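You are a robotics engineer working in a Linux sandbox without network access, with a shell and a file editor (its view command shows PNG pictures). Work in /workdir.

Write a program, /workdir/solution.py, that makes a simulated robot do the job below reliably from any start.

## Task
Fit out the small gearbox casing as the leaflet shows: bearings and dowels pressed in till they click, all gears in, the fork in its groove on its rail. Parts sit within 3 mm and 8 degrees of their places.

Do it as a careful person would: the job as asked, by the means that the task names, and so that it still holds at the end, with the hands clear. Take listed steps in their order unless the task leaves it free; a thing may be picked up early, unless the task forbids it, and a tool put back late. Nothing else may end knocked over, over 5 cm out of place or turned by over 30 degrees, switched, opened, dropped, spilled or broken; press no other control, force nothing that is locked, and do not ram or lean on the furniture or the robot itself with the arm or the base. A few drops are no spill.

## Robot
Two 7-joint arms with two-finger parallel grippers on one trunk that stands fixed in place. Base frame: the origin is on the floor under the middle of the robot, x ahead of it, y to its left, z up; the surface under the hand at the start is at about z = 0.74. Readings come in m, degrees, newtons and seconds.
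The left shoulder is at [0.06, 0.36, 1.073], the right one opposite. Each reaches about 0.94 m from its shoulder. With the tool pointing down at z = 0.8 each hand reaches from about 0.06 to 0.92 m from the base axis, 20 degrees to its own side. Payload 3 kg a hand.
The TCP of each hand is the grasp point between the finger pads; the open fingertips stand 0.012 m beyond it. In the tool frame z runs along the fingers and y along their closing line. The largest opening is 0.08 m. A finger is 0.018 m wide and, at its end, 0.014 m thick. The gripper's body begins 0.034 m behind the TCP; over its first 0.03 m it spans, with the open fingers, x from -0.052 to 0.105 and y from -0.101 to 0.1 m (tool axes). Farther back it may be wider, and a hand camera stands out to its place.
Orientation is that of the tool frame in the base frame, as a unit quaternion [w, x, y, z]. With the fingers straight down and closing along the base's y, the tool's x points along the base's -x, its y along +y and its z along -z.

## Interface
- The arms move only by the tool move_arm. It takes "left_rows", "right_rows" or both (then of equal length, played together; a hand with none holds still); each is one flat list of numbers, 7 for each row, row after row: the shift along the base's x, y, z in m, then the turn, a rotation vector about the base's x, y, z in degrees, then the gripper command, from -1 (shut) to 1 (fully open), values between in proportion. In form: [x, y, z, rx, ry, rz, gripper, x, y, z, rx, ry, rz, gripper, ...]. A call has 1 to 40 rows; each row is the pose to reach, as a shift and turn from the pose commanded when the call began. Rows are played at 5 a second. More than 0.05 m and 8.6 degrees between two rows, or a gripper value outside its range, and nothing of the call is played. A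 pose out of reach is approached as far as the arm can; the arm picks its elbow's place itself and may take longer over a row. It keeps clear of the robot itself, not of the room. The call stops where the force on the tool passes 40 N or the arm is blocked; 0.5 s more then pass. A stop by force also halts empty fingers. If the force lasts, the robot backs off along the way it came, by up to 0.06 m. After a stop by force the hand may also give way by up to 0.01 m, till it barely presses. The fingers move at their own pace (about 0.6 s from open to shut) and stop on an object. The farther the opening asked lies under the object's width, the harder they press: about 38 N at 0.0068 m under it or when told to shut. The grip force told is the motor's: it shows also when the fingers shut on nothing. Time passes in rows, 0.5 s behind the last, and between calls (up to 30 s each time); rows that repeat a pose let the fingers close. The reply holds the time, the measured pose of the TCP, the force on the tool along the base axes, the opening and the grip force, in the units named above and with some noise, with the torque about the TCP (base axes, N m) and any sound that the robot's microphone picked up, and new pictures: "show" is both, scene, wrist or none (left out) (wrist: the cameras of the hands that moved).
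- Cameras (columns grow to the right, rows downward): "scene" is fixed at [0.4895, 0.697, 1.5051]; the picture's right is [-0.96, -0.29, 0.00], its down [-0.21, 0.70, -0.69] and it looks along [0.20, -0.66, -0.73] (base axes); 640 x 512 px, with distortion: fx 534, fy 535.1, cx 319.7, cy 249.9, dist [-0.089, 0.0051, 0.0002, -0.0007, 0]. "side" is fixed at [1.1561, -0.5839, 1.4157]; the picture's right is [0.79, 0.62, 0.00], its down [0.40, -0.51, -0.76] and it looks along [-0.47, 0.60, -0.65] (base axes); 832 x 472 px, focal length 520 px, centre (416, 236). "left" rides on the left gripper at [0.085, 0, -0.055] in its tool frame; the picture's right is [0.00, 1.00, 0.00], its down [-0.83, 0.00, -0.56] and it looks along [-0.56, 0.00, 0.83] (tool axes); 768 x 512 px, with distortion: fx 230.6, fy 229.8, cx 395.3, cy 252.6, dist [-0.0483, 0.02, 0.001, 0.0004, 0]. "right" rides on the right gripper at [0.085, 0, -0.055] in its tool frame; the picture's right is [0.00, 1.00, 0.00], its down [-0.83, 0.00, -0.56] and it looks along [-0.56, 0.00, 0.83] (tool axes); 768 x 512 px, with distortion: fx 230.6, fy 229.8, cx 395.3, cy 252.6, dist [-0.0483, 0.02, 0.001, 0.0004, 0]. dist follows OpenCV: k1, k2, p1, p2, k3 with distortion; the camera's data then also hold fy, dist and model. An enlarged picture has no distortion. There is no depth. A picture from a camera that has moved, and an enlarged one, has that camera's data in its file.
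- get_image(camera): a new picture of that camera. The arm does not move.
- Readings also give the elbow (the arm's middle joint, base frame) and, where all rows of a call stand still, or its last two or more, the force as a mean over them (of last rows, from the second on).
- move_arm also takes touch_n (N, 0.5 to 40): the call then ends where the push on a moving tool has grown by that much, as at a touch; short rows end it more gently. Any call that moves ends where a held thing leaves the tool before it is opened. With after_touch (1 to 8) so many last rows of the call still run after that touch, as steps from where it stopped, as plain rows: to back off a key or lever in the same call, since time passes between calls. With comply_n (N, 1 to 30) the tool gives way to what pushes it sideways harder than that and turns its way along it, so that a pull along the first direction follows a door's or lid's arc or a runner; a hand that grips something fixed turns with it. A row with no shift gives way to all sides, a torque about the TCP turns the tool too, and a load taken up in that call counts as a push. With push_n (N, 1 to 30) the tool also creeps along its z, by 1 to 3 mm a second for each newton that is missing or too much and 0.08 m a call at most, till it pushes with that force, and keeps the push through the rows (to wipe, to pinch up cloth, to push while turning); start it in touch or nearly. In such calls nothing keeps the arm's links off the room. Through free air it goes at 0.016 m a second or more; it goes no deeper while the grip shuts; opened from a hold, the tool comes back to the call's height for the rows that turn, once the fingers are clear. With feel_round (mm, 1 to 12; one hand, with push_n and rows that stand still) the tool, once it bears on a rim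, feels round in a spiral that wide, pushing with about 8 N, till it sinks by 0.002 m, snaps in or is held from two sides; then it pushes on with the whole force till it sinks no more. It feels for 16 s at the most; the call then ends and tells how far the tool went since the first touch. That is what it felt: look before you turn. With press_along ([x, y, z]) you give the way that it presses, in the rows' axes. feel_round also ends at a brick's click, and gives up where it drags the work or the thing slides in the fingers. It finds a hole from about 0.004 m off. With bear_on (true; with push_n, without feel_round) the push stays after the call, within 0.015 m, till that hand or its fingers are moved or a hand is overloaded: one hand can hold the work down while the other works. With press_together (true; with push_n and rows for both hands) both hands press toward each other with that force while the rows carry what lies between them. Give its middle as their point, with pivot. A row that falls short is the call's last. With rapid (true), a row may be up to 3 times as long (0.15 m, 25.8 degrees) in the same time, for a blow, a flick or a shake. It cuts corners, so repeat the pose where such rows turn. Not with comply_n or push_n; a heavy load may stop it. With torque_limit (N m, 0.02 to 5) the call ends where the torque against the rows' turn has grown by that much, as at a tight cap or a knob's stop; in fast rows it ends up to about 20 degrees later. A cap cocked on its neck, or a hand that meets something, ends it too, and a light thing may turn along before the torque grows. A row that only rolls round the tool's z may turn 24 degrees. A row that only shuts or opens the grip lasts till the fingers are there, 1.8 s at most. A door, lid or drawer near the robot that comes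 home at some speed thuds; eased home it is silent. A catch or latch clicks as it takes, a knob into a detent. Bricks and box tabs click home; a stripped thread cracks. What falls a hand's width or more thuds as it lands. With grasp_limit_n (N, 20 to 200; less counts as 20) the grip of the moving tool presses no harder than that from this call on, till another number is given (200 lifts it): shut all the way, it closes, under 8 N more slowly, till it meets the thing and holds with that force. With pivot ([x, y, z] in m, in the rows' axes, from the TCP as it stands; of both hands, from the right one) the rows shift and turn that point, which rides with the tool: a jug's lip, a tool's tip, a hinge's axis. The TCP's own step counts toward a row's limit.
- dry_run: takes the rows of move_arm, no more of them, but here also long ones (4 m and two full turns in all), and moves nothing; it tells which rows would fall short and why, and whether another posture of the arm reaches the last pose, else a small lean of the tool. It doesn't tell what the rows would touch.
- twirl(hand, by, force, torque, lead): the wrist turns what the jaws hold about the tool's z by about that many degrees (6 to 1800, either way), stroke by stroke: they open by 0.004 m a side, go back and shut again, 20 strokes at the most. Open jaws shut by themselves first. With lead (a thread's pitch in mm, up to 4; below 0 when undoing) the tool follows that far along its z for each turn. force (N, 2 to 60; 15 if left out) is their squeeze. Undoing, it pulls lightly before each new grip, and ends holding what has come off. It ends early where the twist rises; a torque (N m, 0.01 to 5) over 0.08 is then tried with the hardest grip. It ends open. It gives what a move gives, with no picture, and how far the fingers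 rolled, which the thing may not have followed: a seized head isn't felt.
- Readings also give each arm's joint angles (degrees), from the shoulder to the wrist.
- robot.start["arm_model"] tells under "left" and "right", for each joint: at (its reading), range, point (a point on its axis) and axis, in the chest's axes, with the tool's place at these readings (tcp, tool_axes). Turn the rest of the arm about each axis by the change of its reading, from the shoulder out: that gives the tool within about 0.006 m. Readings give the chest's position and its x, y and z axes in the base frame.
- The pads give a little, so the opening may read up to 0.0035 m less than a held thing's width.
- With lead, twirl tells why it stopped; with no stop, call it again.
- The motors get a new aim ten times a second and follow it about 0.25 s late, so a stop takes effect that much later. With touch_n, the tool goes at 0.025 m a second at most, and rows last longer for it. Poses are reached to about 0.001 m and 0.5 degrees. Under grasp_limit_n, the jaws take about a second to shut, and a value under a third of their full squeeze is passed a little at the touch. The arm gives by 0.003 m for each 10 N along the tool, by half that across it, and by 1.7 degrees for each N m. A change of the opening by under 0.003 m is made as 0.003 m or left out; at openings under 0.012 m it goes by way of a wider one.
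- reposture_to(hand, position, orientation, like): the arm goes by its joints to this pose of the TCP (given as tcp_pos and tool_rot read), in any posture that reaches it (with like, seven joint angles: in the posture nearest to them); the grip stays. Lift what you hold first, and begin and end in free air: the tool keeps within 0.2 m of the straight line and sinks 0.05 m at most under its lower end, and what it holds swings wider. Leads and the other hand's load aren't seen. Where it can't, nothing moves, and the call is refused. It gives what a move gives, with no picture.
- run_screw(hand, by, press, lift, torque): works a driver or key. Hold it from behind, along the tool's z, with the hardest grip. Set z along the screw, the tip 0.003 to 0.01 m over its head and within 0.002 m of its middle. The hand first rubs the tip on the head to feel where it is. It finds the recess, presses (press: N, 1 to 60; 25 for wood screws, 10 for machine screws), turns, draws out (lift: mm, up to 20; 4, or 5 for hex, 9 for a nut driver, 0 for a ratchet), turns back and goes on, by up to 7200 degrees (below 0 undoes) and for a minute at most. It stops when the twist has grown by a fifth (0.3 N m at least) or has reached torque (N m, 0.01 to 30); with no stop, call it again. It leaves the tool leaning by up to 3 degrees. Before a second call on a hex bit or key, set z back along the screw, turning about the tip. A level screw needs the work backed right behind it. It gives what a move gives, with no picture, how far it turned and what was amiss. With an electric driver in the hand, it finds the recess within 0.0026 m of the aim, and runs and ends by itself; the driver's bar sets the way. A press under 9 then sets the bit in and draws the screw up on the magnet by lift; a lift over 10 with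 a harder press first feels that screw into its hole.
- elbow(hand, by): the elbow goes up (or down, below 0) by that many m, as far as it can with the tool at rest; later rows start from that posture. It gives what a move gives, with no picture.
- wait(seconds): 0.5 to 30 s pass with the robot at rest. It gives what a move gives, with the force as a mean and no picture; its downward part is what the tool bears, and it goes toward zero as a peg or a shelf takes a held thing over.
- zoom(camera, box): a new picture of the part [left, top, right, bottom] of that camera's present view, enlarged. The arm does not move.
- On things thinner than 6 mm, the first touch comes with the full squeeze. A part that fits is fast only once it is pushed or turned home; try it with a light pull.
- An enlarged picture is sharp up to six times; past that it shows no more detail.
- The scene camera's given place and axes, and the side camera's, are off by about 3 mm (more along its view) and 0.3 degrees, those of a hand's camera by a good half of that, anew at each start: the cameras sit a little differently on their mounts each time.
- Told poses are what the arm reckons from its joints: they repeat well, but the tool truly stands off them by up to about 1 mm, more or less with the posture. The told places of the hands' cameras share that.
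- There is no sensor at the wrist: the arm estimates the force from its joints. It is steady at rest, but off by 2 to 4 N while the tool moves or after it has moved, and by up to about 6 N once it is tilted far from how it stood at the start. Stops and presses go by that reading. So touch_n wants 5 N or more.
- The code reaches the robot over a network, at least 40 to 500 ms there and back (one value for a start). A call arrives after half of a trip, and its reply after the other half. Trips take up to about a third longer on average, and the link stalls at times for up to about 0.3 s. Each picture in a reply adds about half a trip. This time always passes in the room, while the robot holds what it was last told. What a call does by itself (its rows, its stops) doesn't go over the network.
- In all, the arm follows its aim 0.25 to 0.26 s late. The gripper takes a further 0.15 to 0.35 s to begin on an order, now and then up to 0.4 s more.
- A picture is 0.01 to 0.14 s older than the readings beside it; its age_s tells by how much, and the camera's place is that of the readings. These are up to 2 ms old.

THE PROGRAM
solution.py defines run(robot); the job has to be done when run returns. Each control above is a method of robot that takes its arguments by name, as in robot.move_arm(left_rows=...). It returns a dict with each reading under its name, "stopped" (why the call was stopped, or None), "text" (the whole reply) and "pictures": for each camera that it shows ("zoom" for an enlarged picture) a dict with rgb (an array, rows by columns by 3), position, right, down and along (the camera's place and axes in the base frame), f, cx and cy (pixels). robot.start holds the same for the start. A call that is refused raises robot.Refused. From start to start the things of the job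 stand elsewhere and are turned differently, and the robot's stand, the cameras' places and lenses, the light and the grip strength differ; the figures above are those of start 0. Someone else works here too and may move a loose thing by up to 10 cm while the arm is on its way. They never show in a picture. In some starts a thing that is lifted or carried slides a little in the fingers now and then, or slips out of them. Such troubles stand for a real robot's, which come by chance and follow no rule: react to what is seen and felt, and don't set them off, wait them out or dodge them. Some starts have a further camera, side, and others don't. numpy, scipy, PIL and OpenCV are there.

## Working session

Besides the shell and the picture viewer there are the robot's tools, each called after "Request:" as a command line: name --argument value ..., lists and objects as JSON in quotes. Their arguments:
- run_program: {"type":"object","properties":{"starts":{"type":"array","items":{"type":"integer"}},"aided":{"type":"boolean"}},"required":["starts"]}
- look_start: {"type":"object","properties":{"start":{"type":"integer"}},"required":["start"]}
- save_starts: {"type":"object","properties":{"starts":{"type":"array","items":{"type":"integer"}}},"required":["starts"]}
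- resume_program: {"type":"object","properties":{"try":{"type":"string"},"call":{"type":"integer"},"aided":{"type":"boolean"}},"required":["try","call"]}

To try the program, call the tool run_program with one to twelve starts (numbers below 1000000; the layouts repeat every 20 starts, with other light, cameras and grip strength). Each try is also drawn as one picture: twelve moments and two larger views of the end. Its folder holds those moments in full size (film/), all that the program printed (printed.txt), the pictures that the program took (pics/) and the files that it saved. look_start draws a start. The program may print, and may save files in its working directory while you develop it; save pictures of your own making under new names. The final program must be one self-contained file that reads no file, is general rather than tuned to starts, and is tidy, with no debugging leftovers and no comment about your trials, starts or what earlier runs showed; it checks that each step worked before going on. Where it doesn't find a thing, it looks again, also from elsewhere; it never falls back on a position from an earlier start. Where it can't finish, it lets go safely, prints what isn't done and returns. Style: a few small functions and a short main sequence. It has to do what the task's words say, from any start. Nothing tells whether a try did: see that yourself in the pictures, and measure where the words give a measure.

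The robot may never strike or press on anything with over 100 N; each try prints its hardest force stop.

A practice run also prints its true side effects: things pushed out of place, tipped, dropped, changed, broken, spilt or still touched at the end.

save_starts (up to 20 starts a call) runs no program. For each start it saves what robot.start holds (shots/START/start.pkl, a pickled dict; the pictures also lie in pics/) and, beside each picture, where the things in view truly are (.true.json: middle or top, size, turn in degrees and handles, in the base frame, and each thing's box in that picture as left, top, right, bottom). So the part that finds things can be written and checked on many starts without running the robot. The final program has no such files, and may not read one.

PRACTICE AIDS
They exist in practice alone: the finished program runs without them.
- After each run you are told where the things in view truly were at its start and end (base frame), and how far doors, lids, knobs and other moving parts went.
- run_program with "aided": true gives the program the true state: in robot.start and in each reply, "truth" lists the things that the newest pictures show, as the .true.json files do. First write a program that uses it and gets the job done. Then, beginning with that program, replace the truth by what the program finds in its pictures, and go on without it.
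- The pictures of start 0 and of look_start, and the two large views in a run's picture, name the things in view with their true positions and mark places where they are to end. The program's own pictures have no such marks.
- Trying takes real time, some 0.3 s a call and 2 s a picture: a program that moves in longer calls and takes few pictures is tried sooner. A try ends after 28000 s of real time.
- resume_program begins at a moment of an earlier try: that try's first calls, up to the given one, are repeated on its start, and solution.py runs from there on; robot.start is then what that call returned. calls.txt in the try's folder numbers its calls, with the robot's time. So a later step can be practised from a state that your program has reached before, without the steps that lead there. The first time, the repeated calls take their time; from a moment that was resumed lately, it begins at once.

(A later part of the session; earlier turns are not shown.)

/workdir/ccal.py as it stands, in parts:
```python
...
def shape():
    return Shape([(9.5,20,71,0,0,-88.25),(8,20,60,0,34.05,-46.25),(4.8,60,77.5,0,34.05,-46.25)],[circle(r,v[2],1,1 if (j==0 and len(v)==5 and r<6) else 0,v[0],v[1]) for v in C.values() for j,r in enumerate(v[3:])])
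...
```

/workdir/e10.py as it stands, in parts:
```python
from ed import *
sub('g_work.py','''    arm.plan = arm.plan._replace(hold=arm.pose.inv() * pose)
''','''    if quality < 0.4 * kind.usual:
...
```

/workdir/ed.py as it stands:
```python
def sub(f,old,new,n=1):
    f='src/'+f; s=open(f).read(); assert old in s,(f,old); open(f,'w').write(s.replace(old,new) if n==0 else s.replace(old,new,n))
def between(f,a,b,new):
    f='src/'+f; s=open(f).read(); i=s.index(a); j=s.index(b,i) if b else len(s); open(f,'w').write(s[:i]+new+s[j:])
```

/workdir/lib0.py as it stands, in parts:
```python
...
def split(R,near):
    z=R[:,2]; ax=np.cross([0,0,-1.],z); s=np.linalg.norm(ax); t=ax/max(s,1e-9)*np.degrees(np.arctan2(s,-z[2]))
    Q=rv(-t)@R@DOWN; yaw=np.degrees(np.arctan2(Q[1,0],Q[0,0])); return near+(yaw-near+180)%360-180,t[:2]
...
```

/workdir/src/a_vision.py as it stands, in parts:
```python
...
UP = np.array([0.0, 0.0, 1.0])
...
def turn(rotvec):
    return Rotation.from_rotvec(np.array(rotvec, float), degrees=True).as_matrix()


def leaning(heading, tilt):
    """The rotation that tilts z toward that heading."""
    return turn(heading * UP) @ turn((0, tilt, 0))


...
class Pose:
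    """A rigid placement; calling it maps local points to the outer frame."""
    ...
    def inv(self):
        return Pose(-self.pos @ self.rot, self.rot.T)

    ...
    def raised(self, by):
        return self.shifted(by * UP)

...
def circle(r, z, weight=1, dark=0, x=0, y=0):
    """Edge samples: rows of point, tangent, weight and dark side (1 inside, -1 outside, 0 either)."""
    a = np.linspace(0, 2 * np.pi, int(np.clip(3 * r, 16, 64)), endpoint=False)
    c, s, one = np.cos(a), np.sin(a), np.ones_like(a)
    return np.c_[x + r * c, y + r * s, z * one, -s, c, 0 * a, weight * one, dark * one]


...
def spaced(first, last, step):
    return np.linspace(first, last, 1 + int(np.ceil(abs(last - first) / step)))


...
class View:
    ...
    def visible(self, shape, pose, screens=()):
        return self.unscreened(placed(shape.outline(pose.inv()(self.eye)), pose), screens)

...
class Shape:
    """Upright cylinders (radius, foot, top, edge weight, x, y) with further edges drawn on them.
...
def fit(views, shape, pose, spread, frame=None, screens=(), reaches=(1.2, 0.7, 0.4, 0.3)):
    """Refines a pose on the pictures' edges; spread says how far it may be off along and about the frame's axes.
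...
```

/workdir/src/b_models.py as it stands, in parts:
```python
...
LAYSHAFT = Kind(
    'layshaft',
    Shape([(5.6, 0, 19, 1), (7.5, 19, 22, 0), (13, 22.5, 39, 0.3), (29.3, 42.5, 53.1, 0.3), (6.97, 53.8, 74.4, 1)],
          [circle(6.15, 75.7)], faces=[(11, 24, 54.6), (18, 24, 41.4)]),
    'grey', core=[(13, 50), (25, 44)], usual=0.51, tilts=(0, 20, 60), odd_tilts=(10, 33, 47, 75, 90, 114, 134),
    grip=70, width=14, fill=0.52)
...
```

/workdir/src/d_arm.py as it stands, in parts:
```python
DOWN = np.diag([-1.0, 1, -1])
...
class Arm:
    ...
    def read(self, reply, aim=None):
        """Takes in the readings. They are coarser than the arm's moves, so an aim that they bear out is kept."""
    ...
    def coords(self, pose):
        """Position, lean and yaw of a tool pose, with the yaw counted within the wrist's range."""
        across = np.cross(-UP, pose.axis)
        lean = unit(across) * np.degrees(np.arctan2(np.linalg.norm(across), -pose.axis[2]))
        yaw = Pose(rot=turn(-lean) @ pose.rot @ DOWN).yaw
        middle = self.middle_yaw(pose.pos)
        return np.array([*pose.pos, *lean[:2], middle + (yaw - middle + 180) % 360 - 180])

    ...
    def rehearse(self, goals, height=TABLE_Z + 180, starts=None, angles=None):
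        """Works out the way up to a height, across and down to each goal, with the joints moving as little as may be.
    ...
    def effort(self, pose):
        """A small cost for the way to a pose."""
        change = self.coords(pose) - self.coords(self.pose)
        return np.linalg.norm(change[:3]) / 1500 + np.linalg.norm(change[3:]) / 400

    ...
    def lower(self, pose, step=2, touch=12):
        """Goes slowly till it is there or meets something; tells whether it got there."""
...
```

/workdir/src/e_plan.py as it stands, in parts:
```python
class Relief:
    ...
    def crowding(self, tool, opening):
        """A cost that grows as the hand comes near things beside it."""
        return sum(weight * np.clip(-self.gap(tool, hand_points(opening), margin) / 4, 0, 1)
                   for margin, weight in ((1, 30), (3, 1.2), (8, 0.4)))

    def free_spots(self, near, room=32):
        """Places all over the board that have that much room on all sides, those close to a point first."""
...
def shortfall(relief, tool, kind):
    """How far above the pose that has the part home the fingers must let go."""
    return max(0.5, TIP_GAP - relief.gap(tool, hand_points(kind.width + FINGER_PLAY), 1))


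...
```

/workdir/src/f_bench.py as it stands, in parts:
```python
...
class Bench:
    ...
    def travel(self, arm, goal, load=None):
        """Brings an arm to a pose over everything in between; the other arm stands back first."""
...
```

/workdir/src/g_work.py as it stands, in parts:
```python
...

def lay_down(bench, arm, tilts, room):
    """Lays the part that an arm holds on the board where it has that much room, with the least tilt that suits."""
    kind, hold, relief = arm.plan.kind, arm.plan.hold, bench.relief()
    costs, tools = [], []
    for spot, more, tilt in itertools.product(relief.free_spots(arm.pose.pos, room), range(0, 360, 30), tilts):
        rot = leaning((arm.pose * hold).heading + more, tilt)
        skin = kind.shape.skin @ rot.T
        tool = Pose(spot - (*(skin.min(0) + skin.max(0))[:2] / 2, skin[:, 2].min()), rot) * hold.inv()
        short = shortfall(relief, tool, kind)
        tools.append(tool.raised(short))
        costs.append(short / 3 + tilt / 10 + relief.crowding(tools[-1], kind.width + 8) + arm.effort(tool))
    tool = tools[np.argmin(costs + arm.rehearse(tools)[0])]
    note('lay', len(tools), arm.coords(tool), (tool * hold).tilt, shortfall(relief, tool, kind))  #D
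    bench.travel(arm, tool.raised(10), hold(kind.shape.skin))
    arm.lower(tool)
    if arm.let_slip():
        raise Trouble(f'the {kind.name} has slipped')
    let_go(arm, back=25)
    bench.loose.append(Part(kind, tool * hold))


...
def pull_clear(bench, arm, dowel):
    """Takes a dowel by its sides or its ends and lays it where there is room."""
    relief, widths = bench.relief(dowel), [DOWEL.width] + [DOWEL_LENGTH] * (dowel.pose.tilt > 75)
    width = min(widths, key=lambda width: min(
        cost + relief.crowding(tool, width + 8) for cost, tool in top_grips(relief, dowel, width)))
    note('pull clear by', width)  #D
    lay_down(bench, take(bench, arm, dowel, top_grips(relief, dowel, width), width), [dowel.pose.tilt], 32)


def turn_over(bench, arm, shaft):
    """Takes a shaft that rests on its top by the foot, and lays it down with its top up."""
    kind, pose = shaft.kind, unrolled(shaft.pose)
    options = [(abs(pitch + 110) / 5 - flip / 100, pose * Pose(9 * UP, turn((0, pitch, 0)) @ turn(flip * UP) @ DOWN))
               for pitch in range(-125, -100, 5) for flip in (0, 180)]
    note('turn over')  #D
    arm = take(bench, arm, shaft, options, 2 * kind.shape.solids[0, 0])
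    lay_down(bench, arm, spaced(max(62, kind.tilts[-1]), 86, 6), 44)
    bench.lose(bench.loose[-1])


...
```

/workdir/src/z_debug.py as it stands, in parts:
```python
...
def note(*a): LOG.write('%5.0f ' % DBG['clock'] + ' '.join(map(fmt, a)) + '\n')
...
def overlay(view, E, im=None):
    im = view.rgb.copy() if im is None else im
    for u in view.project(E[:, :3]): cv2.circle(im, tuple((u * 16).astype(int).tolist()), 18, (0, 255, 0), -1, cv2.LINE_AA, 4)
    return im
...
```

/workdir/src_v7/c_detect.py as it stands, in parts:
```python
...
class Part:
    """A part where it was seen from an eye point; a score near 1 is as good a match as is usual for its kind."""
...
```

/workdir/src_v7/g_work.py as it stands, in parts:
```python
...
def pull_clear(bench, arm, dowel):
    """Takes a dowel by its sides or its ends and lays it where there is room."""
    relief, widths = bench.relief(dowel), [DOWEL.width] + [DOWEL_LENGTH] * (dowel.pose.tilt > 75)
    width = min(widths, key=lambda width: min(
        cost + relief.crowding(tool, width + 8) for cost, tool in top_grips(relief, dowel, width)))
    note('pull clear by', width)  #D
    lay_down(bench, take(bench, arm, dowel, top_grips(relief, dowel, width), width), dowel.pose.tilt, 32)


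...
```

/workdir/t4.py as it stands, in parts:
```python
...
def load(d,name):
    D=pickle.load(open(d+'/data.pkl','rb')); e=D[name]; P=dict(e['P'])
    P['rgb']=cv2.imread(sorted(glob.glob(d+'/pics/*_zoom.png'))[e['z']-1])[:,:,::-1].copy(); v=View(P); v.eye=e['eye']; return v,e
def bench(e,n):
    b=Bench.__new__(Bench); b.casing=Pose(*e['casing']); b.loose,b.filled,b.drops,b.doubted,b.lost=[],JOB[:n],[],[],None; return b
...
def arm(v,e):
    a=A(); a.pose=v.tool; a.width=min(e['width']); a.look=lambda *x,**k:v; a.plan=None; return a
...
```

View /workdir/m1.png

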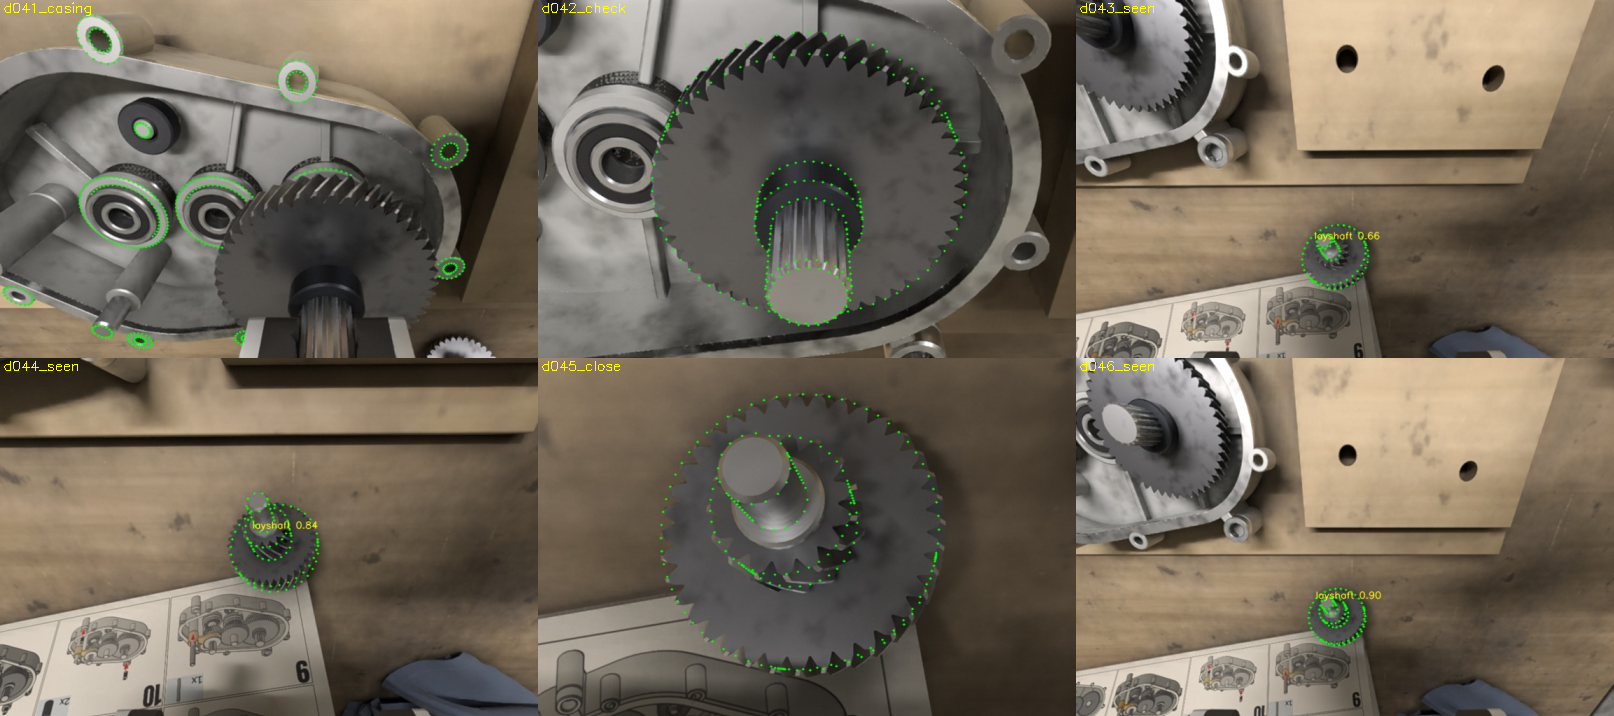

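```bash
cd /workdir; cat > e11.py <<'E'
from ed import *
between('g_work.py','def lay_down','    arm.lower(tool)\n    if arm.let_slip','''def lay_down(bench, arm, tilt, room, gives=(0,)):
    """Lays the part that an arm holds on the board with that tilt, where it has that much room.

    The hand may stay more upright by one of the gives; the part then turns that far in the fingers as it lands.
    """
    kind, hold, relief, options = arm.plan.kind, arm.plan.hold, bench.relief(), []
    for spot, more, give in itertools.product(relief.free_spots(arm.pose.pos, room), range(0, 360, 30), gives):
        heading = (arm.pose * hold).heading + more
        skin = kind.shape.skin @ leaning(heading, tilt).T
        laid = Pose(spot - (*(skin.min(0) + skin.max(0))[:2] / 2, skin[:, 2].min()), leaning(heading, tilt))
        tool = Pose(laid(hold.inv().pos), leaning(heading, tilt + give) @ hold.rot.T)
        short = shortfall(relief, tool, kind)
        tool = tool.raised(short)
        cost = short / 3 + give / 12 + relief.crowding(tool, kind.width + 8) + arm.effort(tool)
        options.append((cost, tool, laid, give))
    costs, tools, *_ = zip(*options)
    _, tool, laid, give = options[np.argmin(costs + arm.rehearse(tools)[0])]
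    note('lay', len(tools), arm.coords(tool), give, tool.pos - laid(hold.inv().pos))  #D
    bench.travel(arm, tool.raised(10 + give), hold(kind.shape.skin))
''')
sub('g_work.py',"    bench.loose.append(Part(kind, tool * hold))\n","    bench.loose.append(Part(kind, laid))\n")
sub('g_work.py',"width), [dowel.pose.tilt], 32)","width), dowel.pose.tilt, 32)")
between('g_work.py',"    options = [(abs(pitch + 110)","    note('turn over')","""    options = [(abs(pitch + 110) / 8 - flip / 100, pose * Pose(6.5 * UP, turn((0, pitch, 0)) @ turn(flip * UP) @ DOWN))
               for pitch in range(-125, -100, 5) for flip in (0, 180)]
""")
sub('g_work.py',"lay_down(bench, arm, spaced(max(62, kind.tilts[-1]), 86, 6), 44)","lay_down(bench, arm, max(66, kind.tilts[-1]), 44, gives=range(0, 33, 8))")
E
python e11.py; python build.py
cat > t14.py <<'E'
from t4 import *
data=[]
for d in sorted(glob.glob('runs/02[46789]_*')):
    D=pickle.load(open(d+'/data.pkl','rb')); L=open(d+'/log.txt').read().split('\n'); seat=None; own={}
    for l in L:
        if '=====' in l: seat=l.split('===== ')[1]
        if ' pic ' in l: own[l.split()[2]]=seat
    for name,e in D.items():
        if own.get(name)!='layshaft' or 'close' not in name: continue
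        pose=Pose(*e['pose']); T=[t for t in e['truth'] if t['name']=='two-gear layshaft']
        if T and pose.tilt>40 and np.linalg.norm(np.array(T[0]['centre'])*1000-pose([0,0,37.5]))<4: data.append((load(d,name)[0],pose,d[5:]+' '+name))
print(len(data))
def ev(tag,solids,marks):
    s=Shape(solids,marks); r=[(p.tilt,fit([v],s,p,(2,2,2,4,4,4))[1]/0.51) for v,p,_ in data]; r=np.array(r)
    print(tag,[(len(x),round(x.mean(),2),round(x.min(),2)) for x in (r[(r[:,0]>a)&(r[:,0]<b),1] for a,b in ((40,80),(80,110),(110,180))) if len(x)])
def M(foot=(5.6,0,19,1),col=(7.5,19,22,0),small=(13,22.5,39,0.3),more=()): return [foot,col,small,(29.3,42.5,53.1,0.3),(6.97,53.8,74.4,1)],[circle(6.15,75.7),*more]
ev('base',*M())
for r in (7.5,8,8.5):
  for z in (18.5,19.3,20): ev('col %s %s'%(r,z),*M(col=(r,z,22,1)))
for r in (5.6,5.9):
  for z0 in (0,0.8): ev('foot %s %s'%(r,z0),*M(foot=(r,z0,19,1),more=[circle(r-0.8,z0-0.8)]))
for r in (13.6,14.2): ev('small %s'%r,*M(small=(r,22.5,39,0.3)))
ims=[]
for v,p,n in data[::max(1,len(data)//6)][:6]:
    cv2.imwrite('/tmp/o_%d.jpg'%len(ims),S.overlay(v,v.visible(LAYSHAFT.shape,p))[:,:,::-1]); ims.append(n)
E
python t14.py; python mont.py m1.png 3 0.8 /tmp/o_[0-5].jpg
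```

```text
1904 lines
30
base [(11, np.float64(0.76), np.float64(0.63)), (2, np.float64(0.9), np.float64(0.87)), (17, np.float64(0.84), np.float64(0.69))]
col 7.5 18.5 [(11, np.float64(0.72), np.float64(0.6)), (2, np.float64(0.9), np.float64(0.87)), (17, np.float64(0.82), np.float64(0.71))]
col 7.5 19.3 [(11, np.float64(0.73), np.float64(0.63)), (2, np.float64(0.9), np.float64(0.87)), (17, np.float64(0.77), np.float64(0.62))]
col 7.5 20 [(11, np.float64(0.73), np.float64(0.61)), (2, np.float64(0.9), np.float64(0.87)), (17, np.float64(0.75), np.float64(0.67))]
col 8 18.5 [(11, np.float64(0.71), np.float64(0.59)), (2, np.float64(0.9), np.float64(0.87)), (17, np.float64(0.75), np.float64(0.62))]
col 8 19.3 [(11, np.float64(0.73), np.float64(0.63)), (2, np.float64(0.9), np.float64(0.87)), (17, np.float64(0.76), np.float64(0.67))]
col 8 20 [(11, np.float64(0.73), np.float64(0.61)), (2, np.float64(0.9), np.float64(0.87)), (17, np.float64(0.79), np.float64(0.67))]
col 8.5 18.5 [(11, np.float64(0.71), np.float64(0.6)), (2, np.float64(0.9), np.float64(0.87)), (17, np.float64(0.82), np.float64(0.69))]
col 8.5 19.3 [(11, np.float64(0.72), np.float64(0.63)), (2, np.float64(0.9), np.float64(0.87)), (17, np.float64(0.82), np.float64(0.72))]
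col 8.5 20 [(11, np.float64(0.74), np.float64(0.63)), (2, np.float64(0.9), np.float64(0.87)), (17, np.float64(0.82), np.float64(0.64))]
foot 5.6 0 [(11, np.float64(0.73), np.float64(0.6)), (2, np.float64(0.9), np.float64(0.87)), (17, np.float64(0.77), np.float64(0.65))]
foot 5.6 0.8 [(11, np.float64(0.75), np.float64(0.63)), (2, np.float64(0.9), np.float64(0.87)), (17, np.float64(0.8), np.float64(0.69))]
foot 5.9 0 [(11, np.float64(0.73), np.float64(0.6)), (2, np.float64(0.9), np.float64(0.87)), (17, np.float64(0.59), np.float64(0.53))]
foot 5.9 0.8 [(11, np.float64(0.76), np.float64(0.63)), (2, np.float64(0.9), np.float64(0.87)), (17, np.float64(0.62), np.float64(0.55))]
small 13.6 [(11, np.float64(0.76), np.float64(0.63)), (2, np.float64(0.9), np.float64(0.87)), (17, np.float64(0.84), np.float64(0.7))]
small 14.2 [(11, np.float64(0.75), np.float64(0.63)), (2, np.float64(0.9), np.float64(0.87)), (17, np.float64(0.83), np.float64(0.69))]
```

View /workdir/m1.png

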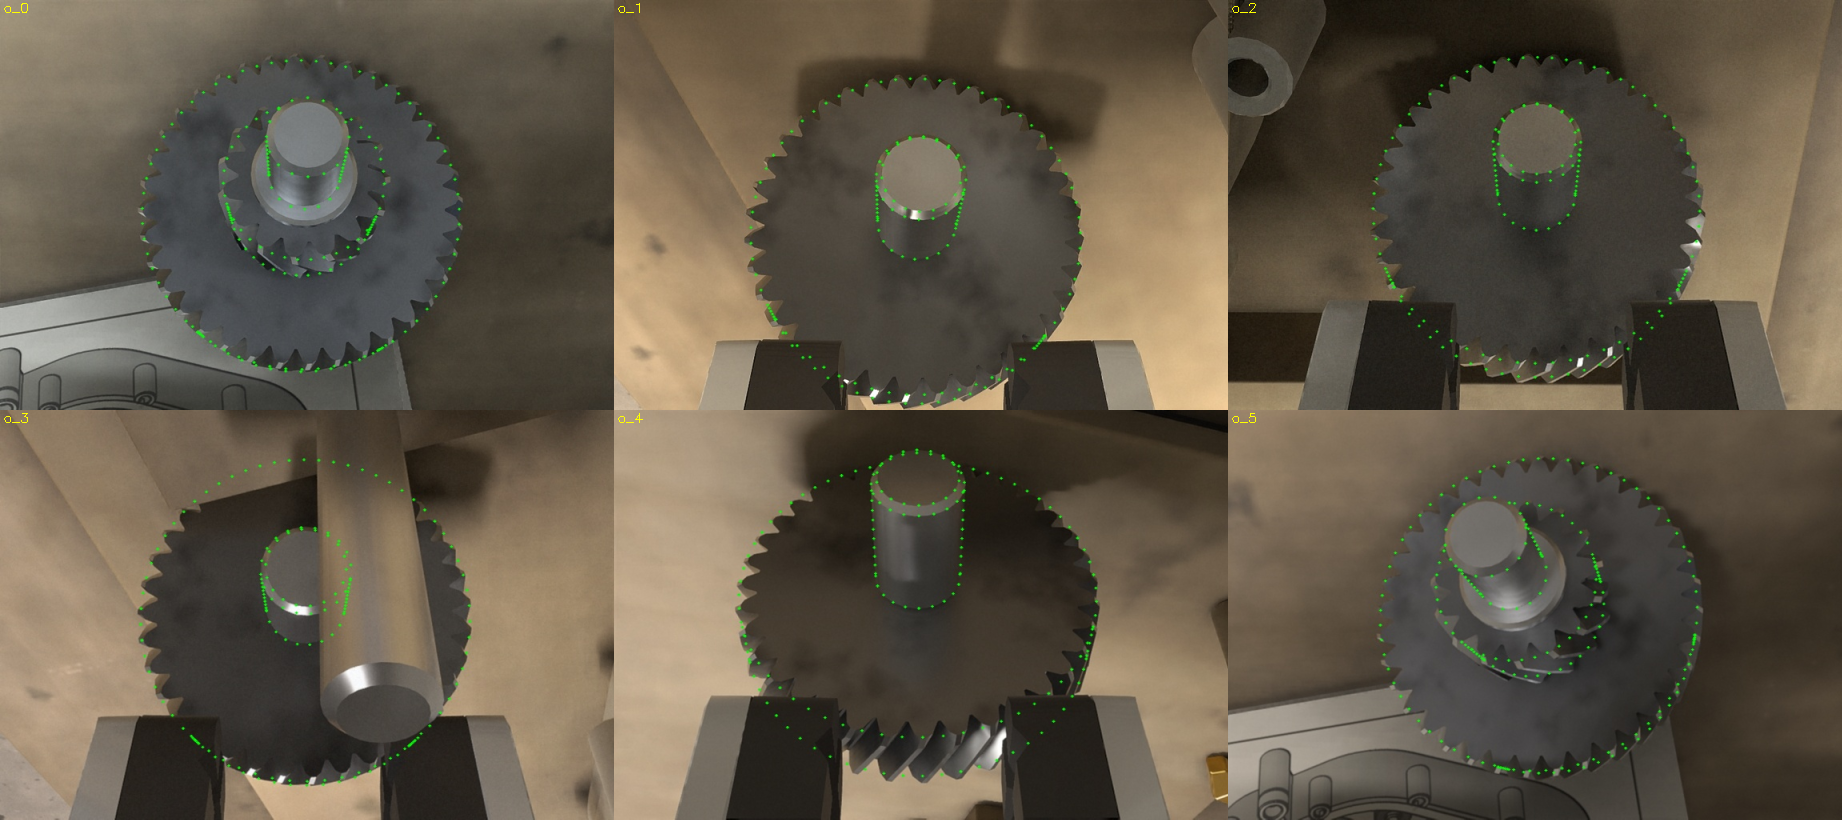

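Request:
run_program --starts '[245,265,285,181,183,184,186,187,189,191,194,197]' --aided true

```text
start 245: the program ran to its end; ended at 613 s after 374 calls; force stops 0; side effects: none; picture: runs/030_start245/film.png
truly, at the start (base frame, m): ring magnet middle [0.515, -0.036, 0.757], turned -73.0 degrees; final drive wheel middle [0.535, 0.305, 0.789], turned -90.0 degrees; two-gear layshaft middle [0.7, 0.226, 0.79], turned 28.0 degrees; reverse gear middle [0.505, 0.032, 0.758], turned -23.0 degrees; grooved drive shaft middle [0.552, 0.399, 0.79], turned 93.0 degrees; bronze selector fork middle [0.605, -0.286, 0.754], turned -146.0 degrees; selector rail middle [0.53, 0.215, 0.797], turned -90.0 degrees; red-sealed bearing middle [0.493, 0.12, 0.758], turned 55.0 degrees; small sealed bearing middle [0.488, -0.141, 0.757], turned -113.0 degrees; small sealed bearing middle [0.588, -0.15, 0.757], turned -13.0 degrees; locating dowel middle [0.547, -0.187, 0.757], turned 90.0 degrees; locating dowel middle [0.609, -0.227, 0.757], turned -14.0 degrees; small gearbox casing middle [0.623, 0.051, 0.785], turned -90.0 degrees; casing parts board middle [0.59, 0.05, 0.756], turned -90.0 degrees
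truly, at the end (base frame, m): ring magnet middle [0.582, 0.034, 0.773], turned -73.0 degrees; final drive wheel middle [0.625, 0.108, 0.797], turned -90.0 degrees; two-gear layshaft middle [0.625, 0.055, 0.799], turned 79.0 degrees; reverse gear middle [0.659, 0.009, 0.807], turned -98.0 degrees; grooved drive shaft middle [0.625, 0.009, 0.812], turned 93.0 degrees; bronze selector fork middle [0.625, -0.013, 0.826], turned -90.0 degrees; selector rail middle [0.625, -0.032, 0.817], turned -136.0 degrees; red-sealed bearing middle [0.625, 0.107, 0.774], turned -50.0 degrees; small sealed bearing middle [0.625, 0.055, 0.775], turned -173.0 degrees; small sealed bearing middle [0.625, 0.009, 0.775], turned -58.0 degrees; locating dowel middle [0.57, -0.049, 0.797], turned -120.0 degrees; locating dowel middle [0.687, 0.141, 0.797], turned 102.0 degrees
All parts are fitted.
fitted 12 clock 613.1 cpu 94 calls 368

start 265: the program ran to its end; ended at 771 s after 394 calls; force stops 0; side effects: none; picture: runs/030_start265/film.png
truly, at the start (base frame, m): ring magnet middle [0.515, -0.036, 0.757], turned -73.0 degrees; final drive wheel middle [0.535, 0.305, 0.789], turned -90.0 degrees; two-gear layshaft middle [0.7, 0.226, 0.79], turned 28.0 degrees; reverse gear middle [0.505, 0.032, 0.758], turned -23.0 degrees; grooved drive shaft middle [0.552, 0.399, 0.79], turned 93.0 degrees; bronze selector fork middle [0.605, -0.286, 0.754], turned -146.0 degrees; selector rail middle [0.53, 0.215, 0.797], turned -90.0 degrees; red-sealed bearing middle [0.493, 0.12, 0.758], turned 55.0 degrees; small sealed bearing middle [0.488, -0.141, 0.757], turned -113.0 degrees; small sealed bearing middle [0.588, -0.15, 0.757], turned -13.0 degrees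; locating dowel middle [0.547, -0.187, 0.757], turned 90.0 degrees; locating dowel middle [0.609, -0.227, 0.757], turned -14.0 degrees; casing parts board middle [0.59, 0.05, 0.756], turned -90.0 degrees; small gearbox casing middle [0.623, 0.051, 0.785], turned -90.0 degrees
truly, at the end (base frame, m): ring magnet middle [0.582, 0.033, 0.773], turned -74.0 degrees; final drive wheel middle [0.625, 0.108, 0.797], turned -90.0 degrees; two-gear layshaft middle [0.626, 0.055, 0.799], turned 71.0 degrees; reverse gear middle [0.659, 0.01, 0.807], turned -94.0 degrees; grooved drive shaft middle [0.625, 0.009, 0.812], turned 93.0 degrees; bronze selector fork middle [0.625, -0.013, 0.826], turned -90.0 degrees; selector rail middle [0.625, -0.033, 0.817], turned -135.0 degrees; red-sealed bearing middle [0.625, 0.107, 0.774], turned -50.0 degrees; small sealed bearing middle [0.625, 0.055, 0.775], turned -174.0 degrees; small sealed bearing middle [0.625, 0.009, 0.775], turned -59.0 degrees; locating dowel middle [0.57, -0.049, 0.797], turned -101.0 degrees; locating dowel middle [0.688, 0.141, 0.797], turned 100.0 degrees
All parts are fitted.
fitted 12 clock 769.3 cpu 112 calls 387

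start 285: the program ran to its end; ended at 1978 s after 697 calls; force stops 0; side effects: none; picture: runs/030_start285/film.png
truly, at the start (base frame, m): ring magnet middle [0.515, -0.036, 0.757], turned -73.0 degrees; final drive wheel middle [0.535, 0.305, 0.789], turned -90.0 degrees; two-gear layshaft middle [0.7, 0.226, 0.79], turned 28.0 degrees; reverse gear middle [0.505, 0.032, 0.758], turned -23.0 degrees; grooved drive shaft middle [0.552, 0.399, 0.79], turned 93.0 degrees; bronze selector fork middle [0.605, -0.286, 0.754], turned -146.0 degrees; selector rail middle [0.53, 0.215, 0.797], turned -90.0 degrees; red-sealed bearing middle [0.493, 0.12, 0.758], turned 55.0 degrees; small sealed bearing middle [0.488, -0.141, 0.757], turned -113.0 degrees; small sealed bearing middle [0.588, -0.15, 0.757], turned -13.0 degrees; locating dowel middle [0.547, -0.187, 0.757], turned 90.0 degrees; locating dowel middle [0.609, -0.227, 0.757], turned -14.0 degrees; casing parts board middle [0.59, 0.05, 0.756], turned -90.0 degrees; small gearbox casing middle [0.623, 0.051, 0.785], turned -90.0 degrees; gearbox leaflet middle [0.936, 0.054, 0.873], turned -78.0 degrees
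truly, at the end (base frame, m): ring magnet middle [0.582, 0.033, 0.773], turned -73.0 degrees; final drive wheel middle [0.626, 0.107, 0.797], turned -91.0 degrees; two-gear layshaft middle [0.626, 0.055, 0.799], turned 56.0 degrees; reverse gear middle [0.659, 0.009, 0.807], turned -98.0 degrees; grooved drive shaft middle [0.625, 0.009, 0.812], turned 93.0 degrees; bronze selector fork middle [0.625, -0.013, 0.826], turned -90.0 degrees; selector rail middle [0.625, -0.033, 0.817], turned -135.0 degrees; red-sealed bearing middle [0.625, 0.107, 0.774], turned -50.0 degrees; small sealed bearing middle [0.625, 0.055, 0.775], turned -173.0 degrees; small sealed bearing middle [0.625, 0.009, 0.775], turned -59.0 degrees; locating dowel middle [0.569, -0.049, 0.797], turned -158.0 degrees; locating dowel middle [0.687, 0.141, 0.797], turned 66.0 degrees
layshaft: the layshaft is no longer where it was seen
layshaft: the layshaft is no longer where it was seen
layshaft: the layshaft is no longer where it was seen
layshaft: the layshaft is no longer where it was seen
layshaft: the layshaft is no longer where it was seen
layshaft: no layshaft was found
All parts are fitted.
fitted 12 clock 1976.8 cpu 754 calls 687

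start 181: the program ran to its end; ended at 679 s after 369 calls; force stops 0; side effects: none; picture: runs/030_start181/film.png
truly, at the start (base frame, m): ring magnet middle [0.442, -0.107, 0.757], turned 155.0 degrees; final drive wheel middle [0.518, 0.425, 0.772], turned 104.0 degrees; two-gear layshaft middle [0.433, 0.143, 0.789], turned -58.0 degrees; reverse gear middle [0.645, -0.129, 0.758], turned 71.0 degrees; grooved drive shaft middle [0.613, 0.389, 0.79], turned -135.0 degrees; bronze selector fork middle [0.576, -0.194, 0.763], turned -115.0 degrees; selector rail middle [0.48, 0.215, 0.797], turned -90.0 degrees; red-sealed bearing middle [0.56, -0.12, 0.758], turned -90.0 degrees; small sealed bearing middle [0.457, 0.053, 0.757], turned 140.0 degrees; small sealed bearing middle [0.455, -0.156, 0.757], turned 74.0 degrees; locating dowel middle [0.524, -0.188, 0.757], turned 60.0 degrees; locating dowel middle [0.601, -0.29, 0.745], turned 61.0 degrees; casing parts board middle [0.54, 0.05, 0.756], turned -90.0 degrees; small gearbox casing middle [0.573, 0.051, 0.785], turned -90.0 degrees
truly, at the end (base frame, m): ring magnet middle [0.532, 0.033, 0.773], turned 155.0 degrees; final drive wheel middle [0.575, 0.107, 0.797], turned 102.0 degrees; two-gear layshaft middle [0.575, 0.055, 0.799], turned -57.0 degrees; reverse gear middle [0.609, 0.009, 0.807], turned 178.0 degrees; grooved drive shaft middle [0.575, 0.009, 0.812], turned -134.0 degrees; bronze selector fork middle [0.575, -0.013, 0.826], turned -91.0 degrees; selector rail middle [0.575, -0.033, 0.817], turned -135.0 degrees; red-sealed bearing middle [0.575, 0.107, 0.774], turned 30.0 degrees; small sealed bearing middle [0.575, 0.009, 0.775], turned 124.0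 degrees; small sealed bearing middle [0.575, 0.055, 0.775], turned 75.0 degrees; locating dowel middle [0.637, 0.141, 0.797], turned -35.0 degrees; locating dowel middle [0.519, -0.049, 0.797], turned 9.0 degrees
All parts are fitted.
fitted 12 clock 677.9 cpu 65 calls 363

start 183: the program ran to its end; ended at 592 s after 339 calls; force stops 0; side effects: none; picture: runs/030_start183/film.png
truly, at the start (base frame, m): ring magnet middle [0.566, 0.124, 0.757], turned -66.0 degrees; final drive wheel middle [0.585, 0.305, 0.789], turned -90.0 degrees; two-gear layshaft middle [0.69, 0.225, 0.791], turned -90.0 degrees; reverse gear middle [0.722, -0.138, 0.758], turned 2.0 degrees; grooved drive shaft middle [0.645, 0.404, 0.79], turned 117.0 degrees; bronze selector fork middle [0.741, -0.243, 0.762], turned 170.0 degrees; selector rail middle [0.58, 0.215, 0.797], turned -90.0 degrees; red-sealed bearing middle [0.552, 0.023, 0.758], turned 176.0 degrees; small sealed bearing middle [0.549, -0.08, 0.757], turned -138.0 degrees; small sealed bearing middle [0.657, -0.119, 0.757], turned -52.0 degrees; locating dowel middle [0.627, -0.354, 0.745], turned 128.0 degrees; locating dowel middle [0.568, -0.298, 0.745], turned -69.0 degrees; casing parts board middle [0.64, 0.05, 0.756], turned -90.0 degrees; small gearbox casing middle [0.673, 0.051, 0.785], turned -90.0 degrees
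truly, at the end (base frame, m): ring magnet middle [0.632, 0.032, 0.773], turned -82.0 degrees; final drive wheel middle [0.676, 0.107, 0.797], turned -89.0 degrees; two-gear layshaft middle [0.676, 0.055, 0.799], turned -90.0 degrees; reverse gear middle [0.709, 0.009, 0.807], turned 107.0 degrees; grooved drive shaft middle [0.676, 0.009, 0.812], turned 117.0 degrees; bronze selector fork middle [0.675, -0.013, 0.826], turned -90.0 degrees; selector rail middle [0.676, -0.033, 0.817], turned -135.0 degrees; red-sealed bearing middle [0.675, 0.107, 0.774], turned 70.0 degrees; small sealed bearing middle [0.675, 0.055, 0.775], turned 161.0 degrees; small sealed bearing middle [0.675, 0.009, 0.775], turned -36.0 degrees; locating dowel middle [0.737, 0.141, 0.797], turned 38.0 degrees; locating dowel middle [0.619, -0.049, 0.797], turned -172.0 degrees
All parts are fitted.
fitted 12 clock 590.4 cpu 65 calls 334

start 184: the program ran to its end; ended at 541 s after 348 calls; force stops 0; side effects: none; picture: runs/030_start184/film.png
truly, at the start (base frame, m): ring magnet middle [0.46, 0.073, 0.757], turned -150.0 degrees; final drive wheel middle [0.486, 0.338, 0.789], turned -133.0 degrees; two-gear layshaft middle [0.59, 0.195, 0.791], turned -90.0 degrees; reverse gear middle [0.625, -0.15, 0.758], turned -90.0 degrees; grooved drive shaft middle [0.585, 0.537, 0.757], turned 5.0 degrees; bronze selector fork middle [0.56, -0.353, 0.751], turned 16.0 degrees; selector rail middle [0.48, 0.185, 0.797], turned -90.0 degrees; red-sealed bearing middle [0.445, -0.005, 0.758], turned -101.0 degrees; small sealed bearing middle [0.441, -0.117, 0.757], turned 107.0 degrees; small sealed bearing middle [0.496, -0.134, 0.757], turned 14.0 degrees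; locating dowel middle [0.498, -0.403, 0.745], turned -72.0 degrees; locating dowel middle [0.582, -0.271, 0.757], turned 12.0 degrees; gearbox leaflet middle [0.832, -0.094, 0.873], turned -96.0 degrees; casing parts board middle [0.54, 0.02, 0.756], turned -90.0 degrees; small gearbox casing middle [0.573, 0.021, 0.785], turned -90.0 degrees
truly, at the end (base frame, m): ring magnet middle [0.533, 0.003, 0.773], turned -165.0 degrees; final drive wheel middle [0.575, 0.077, 0.797], turned -127.0 degrees; two-gear layshaft middle [0.575, 0.025, 0.799], turned -90.0 degrees; reverse gear middle [0.609, -0.021, 0.807], turned 15.0 degrees; grooved drive shaft middle [0.575, -0.021, 0.812], turned -19.0 degrees; bronze selector fork middle [0.575, -0.042, 0.826], turned -90.0 degrees; selector rail middle [0.575, -0.062, 0.817], turned -45.0 degrees; red-sealed bearing middle [0.575, 0.077, 0.774], turned -104.0 degrees; small sealed bearing middle [0.575, -0.021, 0.775], turned 61.0 degrees; small sealed bearing middle [0.575, 0.025, 0.775], turned 74.0 degrees; locating dowel middle [0.638, 0.111, 0.797], turned -157.0 degrees; locating dowel middle [0.519, -0.079, 0.797], turned 69.0 degrees
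red bearing: the red bearing is no longer where it was seen
All parts are fitted.
fitted 12 clock 541.0 cpu 80 calls 342

start 186: the program ran to its end; ended at 569 s after 361 calls; force stops 0; side effects: none; picture: runs/030_start186/film.png
truly, at the start (base frame, m): ring magnet middle [0.495, -0.071, 0.757], turned -115.0 degrees; final drive wheel middle [0.502, 0.414, 0.772], turned 34.0 degrees; two-gear layshaft middle [0.481, 0.042, 0.789], turned -170.0 degrees; reverse gear middle [0.668, -0.107, 0.758], turned -147.0 degrees; grooved drive shaft middle [0.628, 0.404, 0.79], turned 91.0 degrees; bronze selector fork middle [0.582, -0.287, 0.751], turned 11.0 degrees; selector rail middle [0.53, 0.215, 0.797], turned -90.0 degrees; red-sealed bearing middle [0.61, -0.12, 0.758], turned -90.0 degrees; small sealed bearing middle [0.5, -0.14, 0.757], turned -90.0 degrees; small sealed bearing middle [0.555, -0.14, 0.757], turned -90.0 degrees; locating dowel middle [0.697, -0.337, 0.745], turned -13.0 degrees; locating dowel middle [0.649, -0.219, 0.757], turned -68.0 degrees; casing parts board middle [0.59, 0.05, 0.756], turned -90.0 degrees; small gearbox casing middle [0.623, 0.051, 0.785], turned -90.0 degrees
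truly, at the end (base frame, m): ring magnet middle [0.582, 0.033, 0.773], turned -85.0 degrees; final drive wheel middle [0.625, 0.107, 0.797], turned 40.0 degrees; two-gear layshaft middle [0.625, 0.055, 0.799], turned -170.0 degrees; reverse gear middle [0.659, 0.009, 0.807], turned -28.0 degrees; grooved drive shaft middle [0.625, 0.009, 0.812], turned 90.0 degrees; bronze selector fork middle [0.625, -0.013, 0.826], turned -90.0 degrees; selector rail middle [0.625, -0.033, 0.817], turned -135.0 degrees; red-sealed bearing middle [0.625, 0.107, 0.774], turned 135.0 degrees; small sealed bearing middle [0.625, 0.055, 0.775], turned -151.0 degrees; small sealed bearing middle [0.625, 0.009, 0.775], turned -46.0 degrees; locating dowel middle [0.569, -0.049, 0.797], turned -157.0 degrees; locating dowel middle [0.687, 0.141, 0.797], turned 101.0 degrees
All parts are fitted.
fitted 12 clock 568.6 cpu 76 calls 355

start 187: the program ran to its end; ended at 1166 s after 452 calls; force stops 5, the hardest at 40 N; side effects: none; picture: runs/030_start187/film.png
truly, at the start (base frame, m): ring magnet middle [0.56, -0.198, 0.757], turned 141.0 degrees; final drive wheel middle [0.585, 0.155, 0.789], turned -90.0 degrees; two-gear layshaft middle [0.69, 0.075, 0.791], turned -90.0 degrees; reverse gear middle [0.733, -0.287, 0.758], turned 78.0 degrees; grooved drive shaft middle [0.64, 0.233, 0.79], turned 141.0 degrees; bronze selector fork middle [0.682, -0.379, 0.763], turned 35.0 degrees; selector rail middle [0.58, 0.065, 0.797], turned -90.0 degrees; red-sealed bearing middle [0.549, -0.099, 0.758], turned 76.0 degrees; small sealed bearing middle [0.55, -0.29, 0.757], turned -90.0 degrees; small sealed bearing middle [0.661, -0.277, 0.757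], turned -35.0 degrees; locating dowel middle [0.63, -0.346, 0.757], turned -177.0 degrees; locating dowel middle [0.638, -0.447, 0.745], turned -118.0 degrees; casing parts board middle [0.64, -0.1, 0.756], turned -90.0 degrees; small gearbox casing middle [0.673, -0.099, 0.785], turned -90.0 degrees
truly, at the end (base frame, m): ring magnet middle [0.633, -0.116, 0.773], turned 95.0 degrees; final drive wheel middle [0.675, -0.042, 0.797], turned -90.0 degrees; two-gear layshaft middle [0.675, -0.095, 0.799], turned -90.0 degrees; reverse gear middle [0.709, -0.141, 0.807], turned 58.0 degrees; grooved drive shaft middle [0.676, -0.14, 0.812], turned 141.0 degrees; bronze selector fork middle [0.676, -0.162, 0.826], turned -90.0 degrees; selector rail middle [0.58, 0.065, 0.797], turned -90.0 degrees; red-sealed bearing middle [0.675, -0.043, 0.774], turned 150.0 degrees; small sealed bearing middle [0.675, -0.095, 0.775], turned -30.0 degrees; small sealed bearing middle [0.675, -0.141, 0.775], turned -25.0 degrees; locating dowel middle [0.63, -0.346, 0.757], turned -177.0 degrees; locating dowel middle [0.638, -0.447, 0.745], turned -118.0 degrees
third bearing: the hand was stopped on its way
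ring magnet: the ring magnet is no longer where it was seen
reverse gear: the hand was stopped on its way
selector rail: the hand was stopped on its way
selector rail: the hand was stopped on its way
selector rail: the hand was stopped on its way
selector rail: the hand was stopped on its way
selector rail: there is no room to take the selector rail
selector rail: the selector rail is no longer where it was seen
selector rail: the selector rail is no longer where it was seen
selector rail: no selector rail was found
selector rail: there is no room to take the selector rail
selector rail: no selector rail was found
selector rail: no selector rail was found
selector rail: there is no room to take the selector rail
selector rail: no selector rail was found
selector rail: no selector rail was found
Not done: selector rail, far dowel, near dowel
WRONG selector rail 265.9 0
WRONG far dowel 356.7 90
WRONG near dowel 153.2 90
fitted 9 clock 1164.4 cpu 397 calls 447

start 189: the program ran to its end; ended at 768 s after 396 calls; force stops 0; side effects: none; picture: runs/030_start189/film.png
truly, at the start (base frame, m): ring magnet middle [0.415, 0.006, 0.757], turned 88.0 degrees; final drive wheel middle [0.378, 0.405, 0.788], turned -30.0 degrees; two-gear layshaft middle [0.385, 0.145, 0.789], turned 103.0 degrees; reverse gear middle [0.593, -0.108, 0.758], turned -96.0 degrees; grooved drive shaft middle [0.519, 0.448, 0.79], turned -155.0 degrees; bronze selector fork middle [0.548, -0.236, 0.754], turned -103.0 degrees; selector rail middle [0.43, 0.265, 0.797], turned -90.0 degrees; red-sealed bearing middle [0.51, -0.07, 0.758], turned -90.0 degrees; small sealed bearing middle [0.408, -0.098, 0.757], turned 77.0 degrees; small sealed bearing middle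 [0.455, -0.09, 0.757], turned -90.0 degrees; locating dowel middle [0.599, -0.17, 0.757], turned 162.0 degrees; locating dowel middle [0.456, -0.199, 0.757], turned 73.0 degrees; small gearbox casing middle [0.523, 0.101, 0.785], turned -90.0 degrees; casing parts board middle [0.49, 0.1, 0.756], turned -90.0 degrees; gearbox leaflet middle [0.804, 0.03, 0.873], turned -89.0 degrees
truly, at the end (base frame, m): ring magnet middle [0.482, 0.083, 0.773], turned 88.0 degrees; final drive wheel middle [0.525, 0.157, 0.797], turned -29.0 degrees; two-gear layshaft middle [0.525, 0.105, 0.799], turned 103.0 degrees; reverse gear middle [0.56, 0.059, 0.807], turned 10.0 degrees; grooved drive shaft middle [0.525, 0.059, 0.812], turned -157.0 degrees; bronze selector fork middle [0.525, 0.037, 0.826], turned -90.0 degrees; selector rail middle [0.525, 0.017, 0.817], turned -75.0 degrees; red-sealed bearing middle [0.525, 0.157, 0.774], turned 135.0 degrees; small sealed bearing middle [0.525, 0.105, 0.775], turned 17.0 degrees; small sealed bearing middle [0.525, 0.059, 0.775], turned -135.0 degrees; locating dowel middle [0.588, 0.191, 0.797], turned 158.0 degrees; locating dowel middle [0.469, 0.001, 0.797], turned -98.0 degrees; casing parts board middle [0.49, 0.1, 0.756], turned -90.0 degrees
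selector fork: the selector fork is no longer where it was seen
All parts are fitted.
fitted 12 clock 766.5 cpu 101 calls 390

start 191: the program ran to its end; ended at 628 s after 367 calls; force stops 0; side effects: none; picture: runs/030_start191/film.png
truly, at the start (base frame, m): ring magnet middle [0.542, 0.057, 0.757], turned 115.0 degrees; final drive wheel middle [0.519, 0.45, 0.773], turned -151.0 degrees; two-gear layshaft middle [0.69, 0.275, 0.791], turned -90.0 degrees; reverse gear middle [0.53, 0.172, 0.758], turned -26.0 degrees; grooved drive shaft middle [0.672, 0.446, 0.79], turned -12.0 degrees; bronze selector fork middle [0.679, -0.198, 0.763], turned -2.0 degrees; selector rail middle [0.58, 0.265, 0.797], turned -90.0 degrees; red-sealed bearing middle [0.665, -0.108, 0.758], turned 47.0 degrees; small sealed bearing middle [0.547, -0.071, 0.757], turned -150.0 degrees; small sealed bearing middle [0.734, -0.069, 0.757], turned 139.0 degrees; locating dowel middle [0.577, -0.133, 0.757], turned 37.0 degrees; locating dowel middle [0.723, -0.249, 0.745], turned -5.0 degrees; small gearbox casing middle [0.673, 0.101, 0.785], turned -90.0 degrees; casing parts board middle [0.64, 0.1, 0.756], turned -90.0 degrees; gearbox leaflet middle [0.962, 0.06, 0.873], turned -101.0 degrees
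truly, at the end (base frame, m): ring magnet middle [0.633, 0.083, 0.773], turned 114.0 degrees; final drive wheel middle [0.675, 0.157, 0.797], turned 165.0 degrees; two-gear layshaft middle [0.675, 0.105, 0.799], turned -91.0 degrees; reverse gear middle [0.709, 0.059, 0.807], turned -101.0 degrees; grooved drive shaft middle [0.676, 0.059, 0.812], turned -11.0 degrees; bronze selector fork middle [0.675, 0.037, 0.826], turned -90.0 degrees; selector rail middle [0.675, 0.017, 0.817], turned -136.0 degrees; red-sealed bearing middle [0.675, 0.157, 0.774], turned 122.0 degrees; small sealed bearing middle [0.675, 0.105, 0.775], turned -121.0 degrees; small sealed bearing middle [0.675, 0.059, 0.775], turned -176.0 degrees; locating dowel middle [0.62, 0.001, 0.797], turned 55.0 degrees; locating dowel middle [0.737, 0.191, 0.797], turned -127.0 degrees
All parts are fitted.
fitted 12 clock 626.5 cpu 62 calls 362

start 194: the program ran to its end; ended at 516 s after 331 calls; force stops 0; side effects: none; picture: runs/030_start194/film.png
truly, at the start (base frame, m): ring magnet middle [0.502, -0.011, 0.757], turned 127.0 degrees; final drive wheel middle [0.558, 0.306, 0.775], turned 27.0 degrees; two-gear layshaft middle [0.64, 0.125, 0.791], turned -90.0 degrees; reverse gear middle [0.696, -0.21, 0.758], turned 115.0 degrees; grooved drive shaft middle [0.721, 0.462, 0.757], turned 120.0 degrees; bronze selector fork middle [0.548, -0.407, 0.751], turned 50.0 degrees; selector rail middle [0.53, 0.115, 0.797], turned -90.0 degrees; red-sealed bearing middle [0.61, -0.22, 0.758], turned -90.0 degrees; small sealed bearing middle [0.5, -0.24, 0.757], turned -90.0 degrees; small sealed bearing middle [0.554, -0.215, 0.757], turned 105.0 degrees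; locating dowel middle [0.702, -0.431, 0.745], turned -74.0 degrees; locating dowel middle [0.625, -0.341, 0.757], turned 145.0 degrees; casing parts board middle [0.59, -0.05, 0.756], turned -90.0 degrees; small gearbox casing middle [0.623, -0.049, 0.785], turned -90.0 degrees; gearbox leaflet middle [0.933, -0.063, 0.873], turned -90.0 degrees
truly, at the end (base frame, m): ring magnet middle [0.583, -0.067, 0.773], turned 128.0 degrees; final drive wheel middle [0.625, 0.008, 0.797], turned 26.0 degrees; two-gear layshaft middle [0.625, -0.044, 0.799], turned -90.0 degrees; reverse gear middle [0.659, -0.09, 0.807], turned -140.0 degrees; grooved drive shaft middle [0.625, -0.091, 0.812], turned 133.0 degrees; bronze selector fork middle [0.625, -0.113, 0.826], turned -89.0 degrees; selector rail middle [0.626, -0.133, 0.817], turned -45.0 degrees; red-sealed bearing middle [0.625, 0.007, 0.774], turned -45.0 degrees; small sealed bearing middle [0.625, -0.045, 0.775], turned -30.0 degrees; small sealed bearing middle [0.625, -0.091, 0.775], turned 151.0 degrees; locating dowel middle [0.57, -0.149, 0.797], turned -161.0 degrees; locating dowel middle [0.688, 0.041, 0.797], turned 31.0 degrees
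All parts are fitted.
fitted 12 clock 515.3 cpu 69 calls 326

start 197: the program ran to its end; ended at 630 s after 369 calls; force stops 1, the hardest at 41 N; side effects: none; picture: runs/030_start197/film.png
truly, at the start (base frame, m): ring magnet middle [0.6, -0.075, 0.757], turned -90.0 degrees; final drive wheel middle [0.706, 0.361, 0.775], turned 121.0 degrees; two-gear layshaft middle [0.74, 0.175, 0.791], turned -90.0 degrees; reverse gear middle [0.779, -0.191, 0.758], turned -54.0 degrees; grooved drive shaft middle [0.75, 0.265, 0.804], turned -90.0 degrees; bronze selector fork middle [0.727, -0.335, 0.754], turned 176.0 degrees; selector rail middle [0.63, 0.165, 0.797], turned -90.0 degrees; red-sealed bearing middle [0.71, -0.17, 0.758], turned -90.0 degrees; small sealed bearing middle [0.602, -0.155, 0.757], turned 124.0 degrees; small sealed bearing middle [0.588, -0.004, 0.757], turned 105.0 degrees; locating dowel middle [0.8, -0.236, 0.757], turned -80.0 degrees; locating dowel middle [0.655, -0.27, 0.763], turned -90.0 degrees; casing parts board middle [0.69, 0.0, 0.756], turned -90.0 degrees; small gearbox casing middle [0.723, 0.001, 0.785], turned -90.0 degrees
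truly, at the end (base frame, m): ring magnet middle [0.682, -0.017, 0.773], turned -90.0 degrees; final drive wheel middle [0.726, 0.057, 0.797], turned 121.0 degrees; two-gear layshaft middle [0.725, 0.005, 0.799], turned -89.0 degrees; reverse gear middle [0.76, -0.04, 0.807], turned 66.0 degrees; grooved drive shaft middle [0.725, -0.04, 0.812], turned -89.0 degrees; bronze selector fork middle [0.725, -0.063, 0.826], turned -89.0 degrees; selector rail middle [0.726, -0.083, 0.817], turned -45.0 degrees; red-sealed bearing middle [0.726, 0.057, 0.774], turned -45.0 degrees; small sealed bearing middle [0.725, 0.005, 0.775], turned 65.0 degrees; small sealed bearing middle [0.725, -0.041, 0.775], turned 60.0 degrees; locating dowel middle [0.669, -0.099, 0.797], turned -158.0 degrees; locating dowel middle [0.788, 0.091, 0.797], turned -91.0 degrees
All parts are fitted.
fitted 12 clock 629.2 cpu 77 calls 364
```

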